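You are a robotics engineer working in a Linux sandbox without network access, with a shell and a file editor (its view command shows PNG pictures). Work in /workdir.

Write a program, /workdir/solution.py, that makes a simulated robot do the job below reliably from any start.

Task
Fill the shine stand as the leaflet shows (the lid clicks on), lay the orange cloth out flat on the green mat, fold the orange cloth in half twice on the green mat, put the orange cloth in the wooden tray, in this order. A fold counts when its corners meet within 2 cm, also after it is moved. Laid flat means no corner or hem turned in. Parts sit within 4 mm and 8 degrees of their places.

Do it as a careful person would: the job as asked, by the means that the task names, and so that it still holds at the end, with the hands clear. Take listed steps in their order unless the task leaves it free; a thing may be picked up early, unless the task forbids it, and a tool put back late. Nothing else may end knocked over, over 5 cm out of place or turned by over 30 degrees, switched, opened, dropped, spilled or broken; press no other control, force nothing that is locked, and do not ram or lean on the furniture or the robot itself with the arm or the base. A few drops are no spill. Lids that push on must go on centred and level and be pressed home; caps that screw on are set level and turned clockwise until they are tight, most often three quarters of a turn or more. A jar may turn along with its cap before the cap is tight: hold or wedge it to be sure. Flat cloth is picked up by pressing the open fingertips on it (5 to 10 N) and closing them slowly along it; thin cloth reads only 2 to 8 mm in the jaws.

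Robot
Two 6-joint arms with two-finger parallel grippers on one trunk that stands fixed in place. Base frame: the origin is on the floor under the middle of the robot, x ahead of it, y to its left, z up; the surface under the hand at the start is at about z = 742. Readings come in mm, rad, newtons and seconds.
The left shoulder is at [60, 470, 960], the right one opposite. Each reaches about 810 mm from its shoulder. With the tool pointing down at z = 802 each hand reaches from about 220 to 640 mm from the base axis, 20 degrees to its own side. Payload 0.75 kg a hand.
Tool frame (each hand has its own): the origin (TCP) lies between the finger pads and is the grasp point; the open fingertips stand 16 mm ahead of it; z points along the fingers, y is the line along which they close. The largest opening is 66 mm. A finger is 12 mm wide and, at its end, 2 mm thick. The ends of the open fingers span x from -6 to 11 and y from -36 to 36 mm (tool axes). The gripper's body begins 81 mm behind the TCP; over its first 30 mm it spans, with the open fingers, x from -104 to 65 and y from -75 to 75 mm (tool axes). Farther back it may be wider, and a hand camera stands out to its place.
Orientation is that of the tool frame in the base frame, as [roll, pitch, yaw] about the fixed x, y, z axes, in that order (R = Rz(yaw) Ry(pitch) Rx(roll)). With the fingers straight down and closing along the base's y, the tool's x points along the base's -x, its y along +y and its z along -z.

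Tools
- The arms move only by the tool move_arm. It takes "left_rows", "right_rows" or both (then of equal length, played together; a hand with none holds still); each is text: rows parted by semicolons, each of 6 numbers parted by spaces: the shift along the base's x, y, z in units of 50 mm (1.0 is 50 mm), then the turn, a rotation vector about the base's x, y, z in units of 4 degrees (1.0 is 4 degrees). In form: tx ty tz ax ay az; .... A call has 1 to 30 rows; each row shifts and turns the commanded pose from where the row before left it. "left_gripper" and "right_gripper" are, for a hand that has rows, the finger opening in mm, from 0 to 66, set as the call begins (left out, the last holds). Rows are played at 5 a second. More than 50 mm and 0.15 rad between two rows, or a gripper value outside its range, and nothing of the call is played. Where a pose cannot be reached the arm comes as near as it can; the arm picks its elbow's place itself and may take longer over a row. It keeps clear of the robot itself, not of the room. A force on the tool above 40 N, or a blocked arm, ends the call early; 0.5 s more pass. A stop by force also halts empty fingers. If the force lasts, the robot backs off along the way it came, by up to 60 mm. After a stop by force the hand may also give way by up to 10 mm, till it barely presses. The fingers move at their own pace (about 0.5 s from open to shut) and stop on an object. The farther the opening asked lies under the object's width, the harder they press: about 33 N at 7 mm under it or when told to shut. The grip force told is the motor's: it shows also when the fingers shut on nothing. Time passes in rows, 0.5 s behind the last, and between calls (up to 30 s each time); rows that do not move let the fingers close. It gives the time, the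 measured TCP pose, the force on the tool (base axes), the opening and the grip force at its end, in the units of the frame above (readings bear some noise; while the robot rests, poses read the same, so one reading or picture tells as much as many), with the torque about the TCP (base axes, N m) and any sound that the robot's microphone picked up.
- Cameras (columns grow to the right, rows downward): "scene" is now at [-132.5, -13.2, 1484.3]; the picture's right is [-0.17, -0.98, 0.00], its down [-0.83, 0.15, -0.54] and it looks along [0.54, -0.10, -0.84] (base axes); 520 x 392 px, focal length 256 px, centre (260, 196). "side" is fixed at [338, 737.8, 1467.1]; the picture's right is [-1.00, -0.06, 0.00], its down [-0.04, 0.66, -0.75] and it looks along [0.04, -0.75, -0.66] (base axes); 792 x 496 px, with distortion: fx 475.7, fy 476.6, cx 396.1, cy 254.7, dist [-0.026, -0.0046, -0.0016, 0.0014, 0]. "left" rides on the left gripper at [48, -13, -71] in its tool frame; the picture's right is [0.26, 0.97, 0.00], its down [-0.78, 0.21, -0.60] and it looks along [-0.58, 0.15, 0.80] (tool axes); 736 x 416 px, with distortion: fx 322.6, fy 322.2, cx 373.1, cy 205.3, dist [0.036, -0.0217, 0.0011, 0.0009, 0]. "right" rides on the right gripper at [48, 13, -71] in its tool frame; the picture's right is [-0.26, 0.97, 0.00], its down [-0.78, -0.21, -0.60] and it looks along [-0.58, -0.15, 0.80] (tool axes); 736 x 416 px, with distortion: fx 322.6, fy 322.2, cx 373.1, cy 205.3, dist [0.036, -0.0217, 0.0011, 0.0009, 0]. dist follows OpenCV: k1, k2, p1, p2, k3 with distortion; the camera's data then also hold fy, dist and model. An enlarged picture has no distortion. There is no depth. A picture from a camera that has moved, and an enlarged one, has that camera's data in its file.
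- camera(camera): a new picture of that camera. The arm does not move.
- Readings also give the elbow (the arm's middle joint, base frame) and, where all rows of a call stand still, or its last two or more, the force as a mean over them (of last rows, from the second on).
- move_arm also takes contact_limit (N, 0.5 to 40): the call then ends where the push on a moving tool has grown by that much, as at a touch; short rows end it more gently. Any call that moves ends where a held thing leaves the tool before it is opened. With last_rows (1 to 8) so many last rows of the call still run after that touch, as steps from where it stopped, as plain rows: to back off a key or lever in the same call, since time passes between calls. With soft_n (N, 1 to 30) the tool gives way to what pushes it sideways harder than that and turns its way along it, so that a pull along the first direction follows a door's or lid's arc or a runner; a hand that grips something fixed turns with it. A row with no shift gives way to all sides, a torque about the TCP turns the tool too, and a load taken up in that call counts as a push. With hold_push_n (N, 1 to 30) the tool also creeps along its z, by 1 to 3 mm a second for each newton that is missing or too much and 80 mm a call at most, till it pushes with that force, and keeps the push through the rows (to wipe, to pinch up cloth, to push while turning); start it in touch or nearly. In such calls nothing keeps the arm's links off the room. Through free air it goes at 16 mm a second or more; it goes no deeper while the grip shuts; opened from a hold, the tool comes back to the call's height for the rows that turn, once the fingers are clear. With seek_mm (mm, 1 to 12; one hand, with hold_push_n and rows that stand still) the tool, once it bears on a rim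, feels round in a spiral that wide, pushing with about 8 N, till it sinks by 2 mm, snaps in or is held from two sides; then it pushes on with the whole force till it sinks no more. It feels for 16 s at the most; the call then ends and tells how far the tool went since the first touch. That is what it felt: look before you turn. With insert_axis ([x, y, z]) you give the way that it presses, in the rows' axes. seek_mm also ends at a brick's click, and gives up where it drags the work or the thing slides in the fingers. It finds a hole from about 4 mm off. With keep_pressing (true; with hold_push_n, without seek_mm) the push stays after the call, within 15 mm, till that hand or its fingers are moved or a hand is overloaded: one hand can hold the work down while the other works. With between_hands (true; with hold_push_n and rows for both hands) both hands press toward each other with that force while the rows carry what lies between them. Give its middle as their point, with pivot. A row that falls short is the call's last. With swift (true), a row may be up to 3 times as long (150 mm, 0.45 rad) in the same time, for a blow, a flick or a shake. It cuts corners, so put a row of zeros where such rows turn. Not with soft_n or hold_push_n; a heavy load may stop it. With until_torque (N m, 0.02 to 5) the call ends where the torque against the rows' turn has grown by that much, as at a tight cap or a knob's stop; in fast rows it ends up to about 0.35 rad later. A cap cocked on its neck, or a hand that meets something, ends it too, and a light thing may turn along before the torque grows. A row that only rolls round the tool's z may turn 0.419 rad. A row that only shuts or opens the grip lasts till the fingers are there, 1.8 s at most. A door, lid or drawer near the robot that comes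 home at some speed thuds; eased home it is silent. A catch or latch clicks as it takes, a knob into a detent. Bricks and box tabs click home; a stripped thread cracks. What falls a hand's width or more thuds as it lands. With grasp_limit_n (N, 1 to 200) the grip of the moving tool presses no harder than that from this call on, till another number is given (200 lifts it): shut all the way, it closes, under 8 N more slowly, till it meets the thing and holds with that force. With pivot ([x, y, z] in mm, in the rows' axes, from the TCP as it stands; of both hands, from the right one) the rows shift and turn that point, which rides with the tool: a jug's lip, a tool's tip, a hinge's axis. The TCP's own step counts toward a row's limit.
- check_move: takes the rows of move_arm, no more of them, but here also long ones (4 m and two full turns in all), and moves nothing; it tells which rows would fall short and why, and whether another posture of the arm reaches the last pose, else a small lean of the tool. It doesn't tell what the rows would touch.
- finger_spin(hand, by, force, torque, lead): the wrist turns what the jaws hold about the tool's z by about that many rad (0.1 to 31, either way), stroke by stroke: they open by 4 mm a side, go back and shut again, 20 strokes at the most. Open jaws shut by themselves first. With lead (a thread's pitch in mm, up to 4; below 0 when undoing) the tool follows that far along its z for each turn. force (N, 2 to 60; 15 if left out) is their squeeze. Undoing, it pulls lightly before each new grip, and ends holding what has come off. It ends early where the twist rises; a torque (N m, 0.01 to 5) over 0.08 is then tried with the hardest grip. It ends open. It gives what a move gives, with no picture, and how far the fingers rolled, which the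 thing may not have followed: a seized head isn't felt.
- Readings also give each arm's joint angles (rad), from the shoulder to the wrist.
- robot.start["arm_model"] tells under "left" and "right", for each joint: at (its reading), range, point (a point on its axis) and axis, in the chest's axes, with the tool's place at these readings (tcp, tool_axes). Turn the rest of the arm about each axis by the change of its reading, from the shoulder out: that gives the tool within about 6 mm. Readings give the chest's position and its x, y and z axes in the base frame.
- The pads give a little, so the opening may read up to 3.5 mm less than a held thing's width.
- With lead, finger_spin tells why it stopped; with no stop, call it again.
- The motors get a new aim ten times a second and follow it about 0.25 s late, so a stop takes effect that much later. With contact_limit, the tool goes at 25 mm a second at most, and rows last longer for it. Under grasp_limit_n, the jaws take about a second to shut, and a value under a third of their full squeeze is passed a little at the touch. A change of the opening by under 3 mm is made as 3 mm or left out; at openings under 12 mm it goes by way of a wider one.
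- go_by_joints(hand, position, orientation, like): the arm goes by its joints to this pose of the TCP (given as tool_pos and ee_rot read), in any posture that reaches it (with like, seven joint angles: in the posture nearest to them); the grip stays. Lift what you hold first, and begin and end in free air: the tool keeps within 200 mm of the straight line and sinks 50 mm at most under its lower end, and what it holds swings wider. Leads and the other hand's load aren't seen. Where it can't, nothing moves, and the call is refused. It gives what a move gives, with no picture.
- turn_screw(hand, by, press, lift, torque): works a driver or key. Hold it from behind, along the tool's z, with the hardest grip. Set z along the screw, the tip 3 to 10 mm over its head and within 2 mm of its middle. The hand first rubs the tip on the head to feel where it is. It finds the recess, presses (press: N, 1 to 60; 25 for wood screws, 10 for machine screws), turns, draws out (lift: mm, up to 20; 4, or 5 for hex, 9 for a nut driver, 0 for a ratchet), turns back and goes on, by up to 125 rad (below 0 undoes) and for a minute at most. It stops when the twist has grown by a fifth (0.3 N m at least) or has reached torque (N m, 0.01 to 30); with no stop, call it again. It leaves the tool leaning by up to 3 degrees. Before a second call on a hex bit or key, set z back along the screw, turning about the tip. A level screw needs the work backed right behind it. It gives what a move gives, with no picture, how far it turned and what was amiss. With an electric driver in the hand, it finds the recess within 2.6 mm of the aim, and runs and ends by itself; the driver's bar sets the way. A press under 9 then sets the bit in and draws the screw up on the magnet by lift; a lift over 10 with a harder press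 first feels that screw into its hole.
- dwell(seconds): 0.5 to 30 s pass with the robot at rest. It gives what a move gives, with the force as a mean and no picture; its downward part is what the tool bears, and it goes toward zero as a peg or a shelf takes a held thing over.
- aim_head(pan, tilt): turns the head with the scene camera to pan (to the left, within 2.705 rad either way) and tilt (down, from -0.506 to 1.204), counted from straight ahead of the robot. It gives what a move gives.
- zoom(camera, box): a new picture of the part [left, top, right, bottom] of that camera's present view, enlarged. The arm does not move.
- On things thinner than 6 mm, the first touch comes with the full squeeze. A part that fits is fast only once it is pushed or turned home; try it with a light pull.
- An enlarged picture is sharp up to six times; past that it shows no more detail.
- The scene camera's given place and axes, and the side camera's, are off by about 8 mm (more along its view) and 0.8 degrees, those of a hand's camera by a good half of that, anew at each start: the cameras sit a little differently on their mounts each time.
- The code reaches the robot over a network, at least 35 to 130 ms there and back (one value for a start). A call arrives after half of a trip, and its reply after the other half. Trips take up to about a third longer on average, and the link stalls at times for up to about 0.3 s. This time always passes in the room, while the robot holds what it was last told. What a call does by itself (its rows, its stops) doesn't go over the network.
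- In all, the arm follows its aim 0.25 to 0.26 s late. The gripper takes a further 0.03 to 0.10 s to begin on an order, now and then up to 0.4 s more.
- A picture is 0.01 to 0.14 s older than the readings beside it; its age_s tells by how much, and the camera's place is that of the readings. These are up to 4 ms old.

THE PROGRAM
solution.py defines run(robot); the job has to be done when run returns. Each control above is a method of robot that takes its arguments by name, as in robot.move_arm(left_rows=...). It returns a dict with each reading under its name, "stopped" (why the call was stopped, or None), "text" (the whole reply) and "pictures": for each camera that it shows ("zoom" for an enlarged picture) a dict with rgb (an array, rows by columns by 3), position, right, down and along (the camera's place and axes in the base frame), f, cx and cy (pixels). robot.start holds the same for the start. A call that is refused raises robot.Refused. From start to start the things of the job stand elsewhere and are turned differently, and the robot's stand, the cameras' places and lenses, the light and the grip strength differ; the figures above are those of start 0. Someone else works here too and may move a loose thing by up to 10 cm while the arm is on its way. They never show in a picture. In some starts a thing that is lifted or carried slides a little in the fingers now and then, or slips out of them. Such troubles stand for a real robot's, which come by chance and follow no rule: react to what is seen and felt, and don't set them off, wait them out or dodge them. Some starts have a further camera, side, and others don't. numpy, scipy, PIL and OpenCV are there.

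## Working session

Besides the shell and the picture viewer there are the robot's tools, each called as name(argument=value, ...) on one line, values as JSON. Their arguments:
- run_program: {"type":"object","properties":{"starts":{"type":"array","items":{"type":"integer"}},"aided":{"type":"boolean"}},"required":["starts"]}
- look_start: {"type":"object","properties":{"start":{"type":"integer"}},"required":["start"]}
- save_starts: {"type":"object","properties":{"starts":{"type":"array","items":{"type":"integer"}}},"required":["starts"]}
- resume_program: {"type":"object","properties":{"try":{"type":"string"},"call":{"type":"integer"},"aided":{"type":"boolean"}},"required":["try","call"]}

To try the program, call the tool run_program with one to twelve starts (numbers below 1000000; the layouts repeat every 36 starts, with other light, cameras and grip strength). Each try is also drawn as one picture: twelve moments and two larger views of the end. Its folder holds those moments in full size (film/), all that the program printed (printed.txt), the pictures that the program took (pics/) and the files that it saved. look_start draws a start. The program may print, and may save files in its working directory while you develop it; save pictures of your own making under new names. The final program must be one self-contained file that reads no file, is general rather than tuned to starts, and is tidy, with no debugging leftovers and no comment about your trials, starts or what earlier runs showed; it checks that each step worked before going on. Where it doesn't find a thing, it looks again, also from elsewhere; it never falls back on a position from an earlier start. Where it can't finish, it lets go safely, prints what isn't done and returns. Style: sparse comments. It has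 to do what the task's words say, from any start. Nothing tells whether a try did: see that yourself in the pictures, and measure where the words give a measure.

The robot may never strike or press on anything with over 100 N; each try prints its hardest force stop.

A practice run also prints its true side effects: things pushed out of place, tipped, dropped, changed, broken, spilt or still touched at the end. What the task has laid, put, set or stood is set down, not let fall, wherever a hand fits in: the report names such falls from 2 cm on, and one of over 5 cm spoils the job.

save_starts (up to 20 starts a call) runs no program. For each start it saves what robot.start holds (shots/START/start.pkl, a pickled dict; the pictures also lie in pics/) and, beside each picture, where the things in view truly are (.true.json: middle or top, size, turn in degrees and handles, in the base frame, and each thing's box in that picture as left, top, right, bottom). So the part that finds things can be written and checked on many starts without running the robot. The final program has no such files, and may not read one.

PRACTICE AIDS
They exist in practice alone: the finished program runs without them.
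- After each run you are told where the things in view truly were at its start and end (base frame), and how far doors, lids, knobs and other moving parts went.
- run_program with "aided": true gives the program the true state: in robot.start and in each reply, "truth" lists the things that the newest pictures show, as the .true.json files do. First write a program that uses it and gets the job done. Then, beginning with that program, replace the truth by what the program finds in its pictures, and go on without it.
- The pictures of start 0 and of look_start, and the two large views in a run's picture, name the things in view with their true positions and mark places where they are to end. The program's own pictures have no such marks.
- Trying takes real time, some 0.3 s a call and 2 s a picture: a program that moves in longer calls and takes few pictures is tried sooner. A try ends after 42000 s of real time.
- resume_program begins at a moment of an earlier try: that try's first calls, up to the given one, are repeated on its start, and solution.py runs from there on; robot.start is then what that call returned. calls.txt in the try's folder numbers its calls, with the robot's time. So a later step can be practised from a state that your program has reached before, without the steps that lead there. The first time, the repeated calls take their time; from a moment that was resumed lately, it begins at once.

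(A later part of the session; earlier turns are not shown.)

```bash
cd /workdir && wc -l src/*.py && cat src/cloth.py
```

```text
   216 src/calib.py
    53 src/clear.py
   528 src/cloth.py
   173 src/clothvis.py
   515 src/core.py
   143 src/devlib.py
   333 src/fill.py
    35 src/main.py
    44 src/pair.py
   190 src/things.py
  2230 total
from devlib import *
from calib import *
from clothvis import *
from things import *
from pair import *

# ---------------------------------------------------------------- handling the cloth

BITE, INSET = 36.0, 16.0  # how much cloth a pinch takes up, and how far from a corner it is made
HALF_FOLDED = np.array([148, 88, 0])  # half the sides of the cloth when it is folded once
HOLDING = 0.8  # least jaw reading with cloth between the fingers
SCOOP = 42.0  # the least slope at which the hand clears the mat
SKEW = 20.0  # degrees by which the left hand points past a fold, to keep its body off the stand
END_INSET = 32.0  # how far from the cloth's end the left hand takes the first fold
P = {}  # DEV


class Mishap(Trouble):
    """Something that a new attempt may put right."""


class Miss(Mishap):
    """A mishap that leaves the cloth's folds as they were."""


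def hem_frame(a, b):
    """The frame between two points, with a on its +y side."""
    return Pose(at_height((a + b) / 2, MAT_Z), rot_z(heading(a - b) - np.pi / 2))


def touching(arm, tip, yaw):
    axes = arm.easy_tool(tip + FINGERTIP[2] * UP, yaw).R
    return Pose(tip - axes @ FINGERTIP + 6 * abs(axes[2, 0]) * UP, axes)


def scooping(frame, spot, roll=0.0, opening=0.0, slope=SCOOP, yaw=0.0):
    """The hand pointing along the frame's y and down, with its lower fingertip at spot."""
    roll, slope, yaw = np.radians([roll, slope, yaw])
    axes = frame.R @ rot_z(yaw) @ rot([-np.pi / 2 - slope, 0, 0]) @ rot_z(np.pi + roll)
    return Pose(frame.apply(spot) - axes @ (FINGERTIP - [0, np.sign(axes[2, 1]) * opening / 2, 0]), axes)


class Hem:
    """An edge of the cloth between the two hands; the x of its frames points into the cloth."""

    def __init__(self, rig, span):
        self.rig, self.span = rig, span

    def at(self, frame, x, z, roll=0.0, wider=0.0):
        half = (self.span + wider) / 2
        return hands_at(self.rig.arms, frame, [[x, half, z], [x, -half, z]], np.radians(roll))

    def go(self, *stations, **options):
        go(self.rig, *stations, **options)

    def carry(self, frame, *places, **options):
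        carry(self.rig, *(self.at(frame, *place) for place in places), **options)

    def release(self, frame):
        self.carry(frame, (28, 16.5, 35), step=8)
        self.go(self.at(frame, 28, 16.5, 35), grip=44)
        self.go({arm: arm.aim.shifted(-35 * arm.aim.R[:, 2]) for arm in self.rig.arms}, step=12)
        self.leave(frame, 40)

    def leave(self, frame, x):
        self.go(self.at(frame, x, 70), self.at(frame, x, 150, wider=40), step=25)
        self.rig.park()


def go(rig, *stations, **options):
    if not rig.move({arm: [station[arm] for station in stations] for arm in stations[0]}, **options):
        raise Mishap("a move was cut short")


def carry(rig, *stations, **options):
    go(rig, *stations, **options)
    if min(arm.opening for arm in stations[0]) < HOLDING:
        raise Mishap("the cloth slipped out of the fingers")


def raised(station, height):
    return {arm: arm.eased(pose.shifted(height * UP), 9) for arm, pose in station.items()}


def let_go(rig):
    """Lowers any cloth that is held, opens the hands and takes them clear."""
    holding = [arm for arm in rig.arms if HOLDING < arm.opening < 13]
    if holding:
        room = min(arm.aim.apply(hand_points(40))[:, 2].min() for arm in holding) - MAT_Z
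        rig.move({arm: [arm.eased(arm.aim.shifted(min(26 - room, 0) * UP))] for arm in holding}, step=15)
        rig.move({arm: [arm.aim] for arm in holding}, grip=40)
    for arm in rig.arms:
        if arm.aim.p[2] < MAT_Z + 160:
            back = arm.aim.shifted(-40 * arm.aim.R[:, 2])
            rig.move({arm: [arm.eased(back), arm.eased(back.shifted(100 * UP))]}, step=15)
    rig.park()


class Folding:
    def __init__(self, rig, mat, obstacles):
        self.rig, self.mat, self.obstacles = rig, mat, obstacles
        self.left, self.right = rig.arms
        # Where the cloth lies for its second fold: within reach of both hands.
        self.crosswise = Pose([524, mat.p[1] + 10 + 0.15 * (mat.p[0] - 495), MAT_Z])
        self.tray, self.faces_tray = None, False
        self.leeway = 0.0  # for small flaws that outlast turning the cloth over

    def see(self, point=None, radius=330, height=2):
        return see_cloth(self.rig, self.mat, point, radius, height)

    def press(self, shape, station, force):
        """Sets the fingertips on the cloth, unless it has been moved."""
        rig = self.rig
        go(rig, raised(station, 16))
        rig.settle(raised(station, 14), 1.5, 3)
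        if shape and not shape.still_in(rig.head_view(shape.centre, 260), self.mat):
            raise Miss("the cloth was moved")
        go(rig, station, step=5, free=False)
        go(rig, station, rows=2, push=-force * UP)

    def pinch(self, shape, station, force=7.0, lift=33):
        self.press(shape, station, force)
        go(self.rig, station, rows=2, push=-force * UP, grip=0, grasp_limit_n=200)
        st(self.rig, 'shut', *station)  # DEV
        try:
            carry(self.rig, raised(station, lift), step=15)
        except Mishap:
            raise Miss("the pinch missed")
        finally: st(self.rig, 'lift', *station)  # DEV

    def scoop(self, arm, fold, slope, depth, back=0):
        """Slips a finger under the pinned cloth's fold and grips its faces; the fold's y points into the cloth."""
        rig = self.rig

        def at(x, y, z):
            return {arm: scooping(fold, [x, y, z], 180 * (arm is self.left), 26, slope, SKEW * (arm is self.left))}

        go(rig, at(0, -10, 12), grip=26)
        rig.settle(at(0, -10, 9), 1.5, 2)
        go(rig, at(0, -7, 1.5), rows=2, free=False)
        self.dev(arm.side[0] + '0', fold, arm)  # DEV
        # Moving to and fro, the finger slides under the fold instead of pushing it along.
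        strokes = [*zip((12, -12) * 4 + (0,), np.linspace(-4, depth, 9)), (0, depth), (0, depth - back)]
        go(rig, *(at(x, y, 1.5 + max(y, 0) / 20) for x, y in strokes), step=12, rest=1, free=False)
        self.dev(arm.side[0] + '1', fold, arm); snap(rig, 'h' + arm.side[0], fold.p, 90)  # DEV
        go(rig, {arm: arm.aim}, rows=2, grip=0, grasp_limit_n=200, free=False)
        self.dev(arm.side[0] + '2', fold, arm); snap(rig, 'g' + arm.side[0], fold.p, 90); st(rig, 'shut', arm)  # DEV
        if arm.opening < HOLDING:
            raise Miss("the fold was not caught")

    def attempt(self, step, shape):
        for _ in range(3):
            try:
                return step(shape)
            except Miss as miss:
                print("Trying again:", miss)
                log('SAY', step.__name__, miss)  # DEV
                let_go(self.rig)
                shape = self.see()
        return step(shape)

    def take_corners(self, shape):
        """Pinches the two corners of the nearest short hem."""
        corners = [corner for corner in shape.corners if corner.angle < 2.2 and corner.bluntness < 8]
        pairs = [(a, b) for a in corners for b in corners if 230 < (b.index - a.index) % len(shape.edge) < 335]
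        if not pairs:
            raise Miss("no two corners of the cloth are in sight")
        pair = min(pairs, key=lambda pair: pair[0].p[0] + pair[1].p[0] - pair[0].p[1] + pair[1].p[1])
        grips = {}
        for arm, corner, side in zip(self.rig.arms, pair, (1, -1)):
            frame = Pose(corner.p, rot_z(corner.inward + side * np.pi / 4))
            twist = wrap(frame.yaw) + side * np.pi / 2 - arm.outward(corner.p)
            grips[arm] = max((hand_at(arm, frame @ Pose([BITE / 2 - 2, -side * INSET, 0], rot_z(turn)), 1.5 * UP, side)
                              for turn in np.clip(twist + np.arange(5) * 0.15, -2.9, 2.9) - twist),
                             key=lambda grip: min(clearance(grip, self.obstacles, hand_points(40)), 12))
        go(self.rig, raised(grips, 110), grip=BITE + 4)
        self.pinch(shape, grips)
        return hem_frame(pair[0].p, pair[1].p), Hem(self.rig, CLOTH_WIDTH - 2 * INSET - 4)

    def over_hem(self, shape, x, opening):
        """Brings the hands over the near corners, x from the hem; returns the hem's frame and the hem."""
        left, right = (corner.p for corner in shape.extremes()[:2])
        frame, hem = hem_frame(left, right), Hem(self.rig, norm(left - right) - 2 * INSET)
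        hem.go(hem.at(frame, x, 150, wider=60), hem.at(frame, x, 70, wider=10), grip=opening)
        return frame, hem

    def take_top_layer(self, shape):
        """Pinches the upper corners of the folded cloth, with all four fingers on that layer."""
        frame, hem = self.over_hem(shape, 29, BITE + 4)
        frame, hem.span = frame @ Pose([0, -4, 0]), hem.span - 8
        self.pinch(shape, hem.at(frame, 29, 3))
        return frame, hem

    def spread(self, shape):
        """Lifts the cloth by two corners and lays it down from the far end."""
        mat = self.mat
        _, hem = self.take_corners(shape)
        remote = np.interp(norm((mat.p - self.left.shoulder)[:2]), [720, 790], [0, 1])
        frame = mat @ Pose([max(-217 + 17 * remote, 250 - mat.p[0]), -8, 0], rot_z(0.13 * remote))
        start = frame @ Pose([0, 12 - 8 * remote, 0])
        aside = start.local(self.left.shoulder) - [0, hem.span / 2, 0]
        far = min(425 - 10 * remote, mat.p[0] + 205 - frame.p[0], aside[0] + np.sqrt(790 ** 2 - aside[1] ** 2))
        hem.carry(start, (170, 200), (230, 350), (far, 346), step=30, rest=7)
        hem.go(hem.at(start, far, 329), hem.at(start, min(far - 60, 340), 282), hem.at(frame, 100, 70), step=25)
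        hem.carry(frame, (62, 40, 35), step=18)
        hem.release(frame @ Pose([10, 0, 0]))
        return self.see()

    def smooth(self, shape):
        """Stretches the creases out of the near corners by opening the fingers on them."""
        frame, hem = self.over_hem(shape, 21, 31)
        self.press(shape, hem.at(frame, 21, 1.5), 6)
        hem.go(hem.at(frame, 18, 1.5), rows=2, push=-6 * UP, grip=42)
        hem.leave(frame, 18)
        return self.see()

    def flatten(self, shape):
        for _ in range(2):
            if shape.area > 0.92 * CLOTH_WIDTH * CLOTH_LENGTH:
                shape = self.smooth(shape)
                if shape.is_flat(self.leeway):
                    return shape
        raise Mishap("the cloth does not lie flat")

    def lay_free_hem(self, frame, hem):
        """Lifts the cloth and lays its hanging half down in front; returns where that hem lies."""
        hem.span -= 5
        hem.carry(frame, (110, 170), (130, 300), (120, 352), step=30)
        place = Pose([max(360, self.mat.p[0] - 140), min(-60, self.mat.p[1] + 50), MAT_Z], self.mat.R)
        hang, half = CLOTH_LENGTH - BITE, CLOTH_LENGTH / 2
        hem.carry(place, (-85, hang + 40), step=30, rest=5)
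        # The hanging hem is brushed along the mat, so that it cannot tuck under.
        hem.carry(place, (-85, hang + 24), (33, hang - 25), (half + 8, hang - half + 12), step=25, rest=2)
        return place

    def turn_over(self, shape):
        """Opens the cloth out so that its other hem comes to lie in front."""
        if shape.is_doubled() and np.diff(shape.box()[1]) < 0:
            shape = self.turn_back(shape)
        frame, hem = self.take_top_layer(shape) if shape.is_doubled() else self.take_corners(shape)
        place = self.lay_free_hem(frame, hem)
        hem.carry(place, (130, 90), (92, 22), step=18)
        hem.go(hem.at(place, 92, 22), grip=44)
        hem.leave(place, 92)
        return self.see()

    def fold_once(self, shape):
        """Lifts the near hem, lays the far one down in front, and brings the near one back onto it."""
        if not shape.is_flat(self.leeway):
            shape = self.flatten(shape)
        frame, hem = self.over_hem(shape, BITE / 2 - 2, BITE + 4)
        self.pinch(shape, hem.at(frame, BITE / 2 - 2, 1.5))
        place = self.lay_free_hem(frame, hem)
        laid = self.see(place.p, 200)
        ends = [laid.corner_toward(place, (-1, side)).p for side in (1, -1)]
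        note(self, 'lay1', laid, place, ends)  # DEV
        frame = hem_frame(*ends) @ Pose([-7, -7.5, 0], rot_z(0.023))
        hem.carry(frame, (120, 108), (79, 76, 17), (50, 44, 35), step=18)
        hem.release(frame)
        shape = self.see(place.apply([60, 0, 0]), 210, 4)
        gaps = norm(shape.edge[[corner.index for corner in shape.extremes()[:2]]] - ends)
        if gaps.max() > 15.5 + self.leeway or not shape.is_folded_once():
            note(self, 'bad1', shape, self.mat)  # DEV
            raise Mishap("the corners of the first fold do not meet")
        return shape

    def swing(self, shape, start, goal):
        """Slides the folded cloth from pose to pose under two fingertips; its hems are on their -y side."""
        rig = self.rig

        def on(part):
            frame = start.moved(part * start.twist_to(goal))
            reach, (x, y, _) = np.abs(frame.R) @ HALF_FOLDED, frame.p
            if part:
                frame = Pose([max(x, 295 + reach[0]), min(y, self.mat.p[1] + 222 - reach[1]), MAT_Z], frame.R)
            return {arm: touching(arm, frame.apply(spot), frame.yaw + np.pi / 4)
                    for arm, spot in zip(rig.arms, ((-122, 7, 3), (97, 2, 3)))}

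        go(rig, raised(on(0), 120), grip=0)
        self.press(shape, on(0), 6)
        go(rig, *map(on, np.linspace(0, 1, 25)[1:]), push=-6 * UP, rest=1)
        go(rig, raised(on(1), 20), raised(on(1), 120), step=20)
        rig.park()
        turned = self.see(goal.p, 230, 3)
        box, sides = turned.box()
        if sides.argmax() != np.abs(goal.R[:, 0]).argmax() or abs(box.yaw) > 0.25:
            raise Mishap("the cloth did not turn")
        return turned

    def turn(self, shape):
        """Turns the folded cloth till its hems lie to the right."""
        left, right = (corner.p for corner in shape.extremes()[:2])
        return self.swing(shape, Pose(left, rot_z(heading(right - left))) @ Pose(HALF_FOLDED), self.crosswise)

    def turn_back(self, shape):
        goal = Pose([self.mat.p[0] - 70, min(-60, self.mat.p[1] + 50), MAT_Z], rot_z(-np.pi / 2))
        return self.swing(shape, shape.box()[0], goal)

    def dev(self, name, frame, arm=None):  # DEV
        arm = arm or self.right; view = hand_view(self.rig, arm); cv2.imwrite('v_%s.png' % name, view.rgb[..., ::-1]); keep(name, view, frame, true_corners(self), arm.pose)  # DEV
        log('TR', name, I(frame.local(true_corners(self))), 'tip', I(frame.local(arm.pose.apply(FINGERTIP))), 'lag', I(arm.aim.twist_to(arm.pose)[:3]), 'F', I(arm.force), [round(a.opening, 1) for a in self.rig.arms])  # DEV

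    def pinching(self, frame, spot, tilt, roll=0.0):
        skew, roll, tilt = np.radians([SKEW, roll, tilt])
        return hand_at(self.left, frame @ Pose(spot, rot_z(skew)), np.zeros(3), 0, roll, tilt)

    def take_end(self, shape):
        """Lifts the near end by its fold, slips a finger under it and follows the edge to the corners."""
        rig, left, right = self.rig, self.left, self.right
        spine, near, far, _ = (corner.p for corner in shape.extremes())
        laid = Pose(near, rot_z(heading(far - near)))
        x = laid.local(spine)[0] + END_INSET
        fold = Pose(shape.edge_at(laid, x), laid.R @ rot_z(np.pi))
        span = laid.local(fold.p)[1] - 19
        pin = {right: scooping(laid, [x, span - 40, 3], slope=44)}
        if not rig.jump_near(right, scooping(laid, [x, 60, 90], slope=38), True):
            raise Miss("the wrist did not turn")
        go(rig, {left: self.pinching(laid, [x, span, 120], 25), **raised(pin, 50)}, grip={left: 26, right: 0})
        self.press(shape, pin, 8)
        self.scoop(left, fold, np.interp(norm((fold.p - left.shoulder)[:2]), [660, 700], [56, 50]), 21, 9)
        span += 7
        carry(rig, {left: self.pinching(laid, [x, span - 16, 24], 40)}, step=8)
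        self.dev('t0', laid)  # DEV
        go(rig, raised(pin, 15), {right: scooping(laid, [x, 55, 33], slope=44)}, step=12)
        top = laid.apply([x, span - 12, 52])
        carry(rig, {left: self.pinching(laid, laid.local(top), 42, 6)}, step=5)
        corner = Pose(self.see(near + [0, 50, 0], 130).corner_toward(laid, (-1, -1)).p, laid.R)
        x, y, _ = corner.local(top)
        snap(rig, 'up', near + [0, 50, 0], 130); log('TR up', I(corner.local(true_corners(self))), 'span', round(y), I(laid.local(corner.p)))  # DEV
        for entry, depth in ((20, 29), (10, 35), (26, 41)):
            held = self.trace(corner, x, y + 24, y - entry, depth)
            if held:
                return (corner, y + 24, *held)
            way_out = [{right: scooping(corner, spot, 0, 40, 40)} for spot in ((28, 18, 6), (28, -35, 12))]
            go(rig, *way_out, grip=40, step=10)
            carry(rig, {left: self.pinching(corner, [x, y, 52], 42, 6)}, step=10)
        raise Mishap("the corners could not be taken together")

    def trace(self, corner, held_x, span, y, depth):
        """Follows the lifted edge to its corners and grips them; returns how far they stand out of the grip."""
        rig, left, right = self.rig, self.left, self.right
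        x = 0.7 * (held_x - END_INSET)

        def tracing(x, y, z, yaw=-66, slope=38, roll=50):
            return scooping(corner, [x, y, z], roll, 66, slope, yaw)

        go(rig, {right: tracing(-14, 10, 40, -45, 34, 5)}, {right: tracing(x - 20, y - 16, 22)}, grip=66, step=15)
        rig.settle({right: tracing(x - 16, y, 8)}, 2, 2)
        go(rig, {right: tracing(x + 32, y - 6, 8)}, step=8)
        self.dev('t1', corner); snap(rig, 'in', corner.p + [0, 70, 0], 130)  # DEV
        last = (28, depth, 6)
        go(rig, {left: self.pinching(corner, [held_x, span - 14, 44], 30, -5),
                 right: tracing(38, depth + 5, 7, -55, 36, 0)}, step=5)
        self.dev('t2', corner)  # DEV
        go(rig, {left: self.pinching(corner, [held_x, span - 10, 34], 24, -12),
                 right: tracing(*last, 0, 40, 0)}, rows=12)
        self.dev('t3', corner)  # DEV
        go(rig, {right: scooping(corner, last, 0, 34, 40)}, rows=2, grip=0, grasp_limit_n=200)
        held = self.see(corner.p, 110, 21)
        ray = held.view.pose.p - at_height(held.corner_toward(corner, (-1, -1)).p, MAT_Z + 21)
        eye, ray = right.pose.local(held.view.pose.p), ray @ right.pose.R
        aside, _, deep = (eye - ray * eye[1] / ray[1] - FINGERTIP) * [1, 1, -1]
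        true = (right.pose.local(true_corners(self))[[0, 3]] - FINGERTIP) * [1, 1, -1]  # DEV
        log('TR held', I([aside, deep]), I(true), round(right.opening, 1)); note(self, 'held', held, corner)  # DEV
        if right.opening > 2.05 and aside + deep < 75 and deep > 8:
            return min(aside, 5 + 0.72 * aside), min(deep, 38)
        return None

    def pat(self, spot):  # DEV
        station = {self.right: touching(self.right, spot, self.right.outward(spot))}  # DEV
        go(self.rig, raised(station, 70), raised(station, 16), grip=0)  # DEV
        go(self.rig, station, step=5, free=False); go(self.rig, station, rows=2, push=-5 * UP)  # DEV
        go(self.rig, raised(station, 20), raised(station, 110), step=20)  # DEV
    def fold_again(self, shape):
        """Turns the near half over onto the far one, like a page."""
        rig, left, right = self.rig, self.left, self.right
        if norm(shape.centre - self.crosswise.p) > 30:
            shape = self.swing(shape, shape.box()[0], self.crosswise)
        corner, span, aside, deep = self.take_end(shape)

        def both(frame, x, z, roll, spine=None):
            edge = rot_y(np.radians(roll))[:, 0]
            ahead = np.clip(frame.local(spine.p)[0] - 26, -30, 35) if spine else 0
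            spot = 9 * edge + [x + ahead, span - deep - 10 * edge[0] ** 2, z]
            # The left wrist cannot roll as far as the right one.
            slope = np.interp(roll, [0, 30, 55, 90, 126, 144, 162, 172], [62, 41, 28, 20, 37, 53, 65, 70])
            angles = 180 - min(roll, 45 + roll / 2), 0, slope, 180 + SKEW * (roll == 0)
            return {left: left.eased(scooping(frame, spot, *angles), 13),
                    right: scooping(frame, [x, 0, z], roll, 0, SCOOP - 31 * edge[2] ** 2)}

        # The right wrist can roll right over only once it is bent forward again.
        lifted = both(corner @ Pose([0, 24, 0]), 20, 50, 0)
        lifted[right] = lifted[right].shifted(10 * corner.R[:, 1])
        carry(rig, {**lifted, right: right.straightened(lifted[right], -0.2)}, rows=12, free=False)
        if not rig.jump(right, right.straightened(lifted[right], 0.2)):
            raise Mishap("the wrist did not turn")
        snap(rig, 'sw1', corner.p + [0, 70, 0], 130); st(rig, 'sw1'); log('TR sw1', I(corner.local(true_corners(self))))  # DEV
        carry(rig, lifted, rows=12, free=False)
        start = Pose([max(self.mat.p[0] - 260, 264), corner.p[1] + 20, MAT_Z], corner.R)
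        carry(rig, both(start, 55, 80, 30), both(start, 0, 105, 55), step=12, rest=1)
        laid = self.see(start.apply([170, 60, 0]), 170, 3)
        goal, spine = (Pose(far_corner(laid.edge, corner, side), corner.R) for side in (-1, 1))
        note(self, 'apex', laid, goal); g0, s0 = goal, spine  # DEV
        offset, radius = Pose([-13.5 - 0.4 * aside, 20.5 + 0.3 * deep, 0]), 150 - aside
        arc = [(-radius * (1 + 0.96 * np.cos(angle)), 0.88 * radius * np.sin(angle) + 8, np.degrees(angle))
               for angle in np.linspace(0.4, 0.9, 6) * np.pi]
        carry(rig, *(both(goal @ offset, *point, spine) for point in arc), step=15, rest=2)
        goal, spine = corner_under_hand(rig, right, self.mat, goal), corner_under_hand(rig, left, self.mat, spine)
        log('TR drift', I(g0.local(goal.p)[:2]), I(g0.local([s0.p, spine.p])[:, :2])); snap(rig, 'lowh', goal.apply([-60, 70, 0]), 150); log('TR low', I(goal.local(true_corners(self)))); self.place = goal  # DEV
        place = goal @ offset
        carry(rig, both(place, -3, 20, 172, spine), step=8)
        go(rig, {left: left.aim}, grip=22)
        go(rig, {left: left.aim.shifted(-24 * left.aim.R[:, 2])}, {left: left.aim.shifted([-20, 14, 110])}, step=12)
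        rig.park(left)
        rig.settle({right: scooping(place, [0, 0, 14], 175)}, 1.0, 3)
        self.dev('set', goal)  # DEV
        go(rig, {right: scooping(place, [0, 0, 14], 175, 14)}, grip=14)
        go(rig, {right: scooping(place, [0, -deep - 16, 16], 175, 14)}, step=6)
        self.dev('out', goal)  # DEV
        go(rig, {right: right.aim.shifted(110 * UP)})
        if P.get('pat'): snap(rig, 'unpat', goal.apply([-75, 85, 0]), 170); log('RESULT unpat', spread(true_corners(self), 2), I(goal.local(true_corners(self)))); self.pat(goal.apply([-P['pat'], 14, 5]))  # DEV
        rig.park()
        shape = self.see(goal.apply([-75, 85, 0]), 170, 6)
        log('is_folded2', I(shape.box()[1]), round(shape.area / shape.box()[1].prod(), 2), int(shape.creases(25)), int(shape.creases(35)), I(goal.local(shape.extremes()[2].p)))  # DEV
        if not shape.measures(CLOTH_LENGTH / 2 + 10, CLOTH_WIDTH / 2 + 18, 24):
            note(self, 'bad2', shape, self.mat)  # DEV
            raise Trouble("the corners of the second fold do not meet")
        return shape

    def fold(self):
        """Lays the cloth flat and folds it twice, starting afresh where a step goes wrong."""
        steps = [self.turn_over, self.spread, self.flatten, self.fold_once, self.turn, self.fold_again]
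        for round_ in range(5):
            self.leeway = 6.0 * (round_ >= 2)
            try:
                shape = self.see()
                afresh = round_ in (2, 4) or round_ > 0 and shape.is_doubled()
                for step in steps[0 if afresh else 1:]:
                    if P.get('fail') == step.__name__: P['fail'] = None; raise Mishap('forced')  # DEV
                    shape = self.attempt(step, shape)
                    report(self, step.__name__, shape)  # DEV
                return
            except Mishap as mishap:
                print("Laying the cloth out again:", mishap)
                log('SAY', step.__name__, mishap)  # DEV
                let_go(self.rig)
        raise Trouble("the cloth could not be folded neatly")

    def find_tray(self):
        """Where the tray stands now; its frame is turned least from the base's axes."""
        middle = self.mat.apply([0, -350, 0])
        for radius in (260, 420):
            view = self.rig.head_view(middle, radius)
            hide_arm(view, self.right)
            fits = [TRAY.refine([view], self.tray)] if self.tray else []
            pose, support = max(fits + [TRAY.search(view, middle, (radius, radius))], key=lambda fit: fit[1])
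            log('tray', round(support, 2), pose and self.mat.local(pose.p))  # DEV
            if support > TRAY.enough:
                self.tray = pose
                return Pose(at_height(pose.p, MAT_Z), rot_z(wrap(pose.yaw, np.pi / 2)))
        raise Trouble("the wooden tray was not found")

    def slide(self, shape, start, goal):
        """Slides the folded cloth from pose to pose under the open fingers."""
        rig, right = self.rig, self.right

        def on(part):
            return {right: hand_at(right, start.moved(part * start.twist_to(goal)), [-10, 0, 5], -1)}

        go(rig, raised(on(0), 120), grip=60)
        self.press(shape, on(0), 7)
        go(rig, *map(on, np.linspace(0, 1, 21)[1:]), push=-7 * UP, rest=1)
        go(rig, raised(on(1), 20), raised(on(1), 120), step=20)
        rig.park()

    def face_tray(self, shape):
        """Turns the folded cloth till its last fold faces the tray."""
        tray = self.find_tray()
        goal = Pose([np.clip(tray.p[0], 410, 460), min(-45, self.mat.p[1] + 120), MAT_Z], self.mat.R @ rot_z(np.pi / 2))
        self.slide(shape, shape.box()[0] @ Pose(np.zeros(3), rot_z(np.pi / 2 * self.faces_tray)), goal)
        self.faces_tray = True
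        return self.see(goal.p, 170, 6)

    def stow(self, shape):
        """Pins the folded cloth, slips a finger under its last fold, and draws it into the tray by that."""
        rig, left, right = self.rig, self.left, self.right
        tray, box = self.find_tray(), shape.box()[0]
        spine = Pose(shape.edge_at(box @ Pose(np.zeros(3), rot_z(np.pi)), 0), box.R)

        def at(frame, y, z, slope, opening=0.0):
            return {right: scooping(frame, [0, y, z], 0, opening, slope)}

        pin = {left: touching(left, spine.apply([0, 64, 6]), left.outward(spine.p) + 1.2)}
        go(rig, {**raised(pin, 110), **at(spine, -30, 110, 50, 26)}, grip={left: 0, right: 26})
        self.press(shape, pin, 8)
        self.scoop(right, spine, 38, 19)
        go(rig, raised(pin, 20), raised(pin, 120), step=20)
        rig.park(left)
        carry(rig, at(spine, 10, 30, 45), at(tray, 160, 50, 55), step=12)
        tray = self.find_tray()
        carry(rig, at(tray, 80, 50, 60), at(tray, 0, 36, 68), step=12)
        snap(rig, 'h2', tray.apply([0, 80, 0]), 150); log('TR tow', spread(true_corners(self), 2), I(tray.local(true_corners(self))))  # DEV
        carry(rig, at(tray, -42, 20, 74), at(tray, -50, 9, 75), step=8)
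        go(rig, at(tray, -62, 9, 75, 22), grip=22)
        go(rig, at(tray, -74, 32, 82, 22), at(tray, -60, 130, 90), step=15)
        rig.park()
        return tray

    def put_away(self):
        for _ in range(3):
            try:
                shape = self.attempt(self.face_tray, self.see(None, 280, 6))
                report(self, 'face', shape)  # DEV
                tray = self.attempt(self.stow, shape)
            except Mishap as mishap:
                print("Trying again:", mishap)
                log('SAY stow', mishap)  # DEV
                let_go(self.rig)
                continue
            for _ in range(3):
                stowed = see_cloth_in_tray(self.rig, tray, shape)
                if stowed is None or box_distance(tray.local(stowed.centre), TRAY.half, 0) > -45:
                    break
                report(self, 'stow', stowed); log('in tray', round(box_distance(tray.local(stowed.edge), TRAY.half, 0).max()), I(stowed.box()[1]))  # DEV
                if box_distance(tray.local(stowed.edge), TRAY.half, 0).max() < -2:
                    return
                self.slide(None, *(Pose(p + 6 * UP, tray.R @ rot_z(np.pi / 2)) for p in (stowed.centre, tray.p)))
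        raise Trouble("the cloth does not lie in the tray")
```

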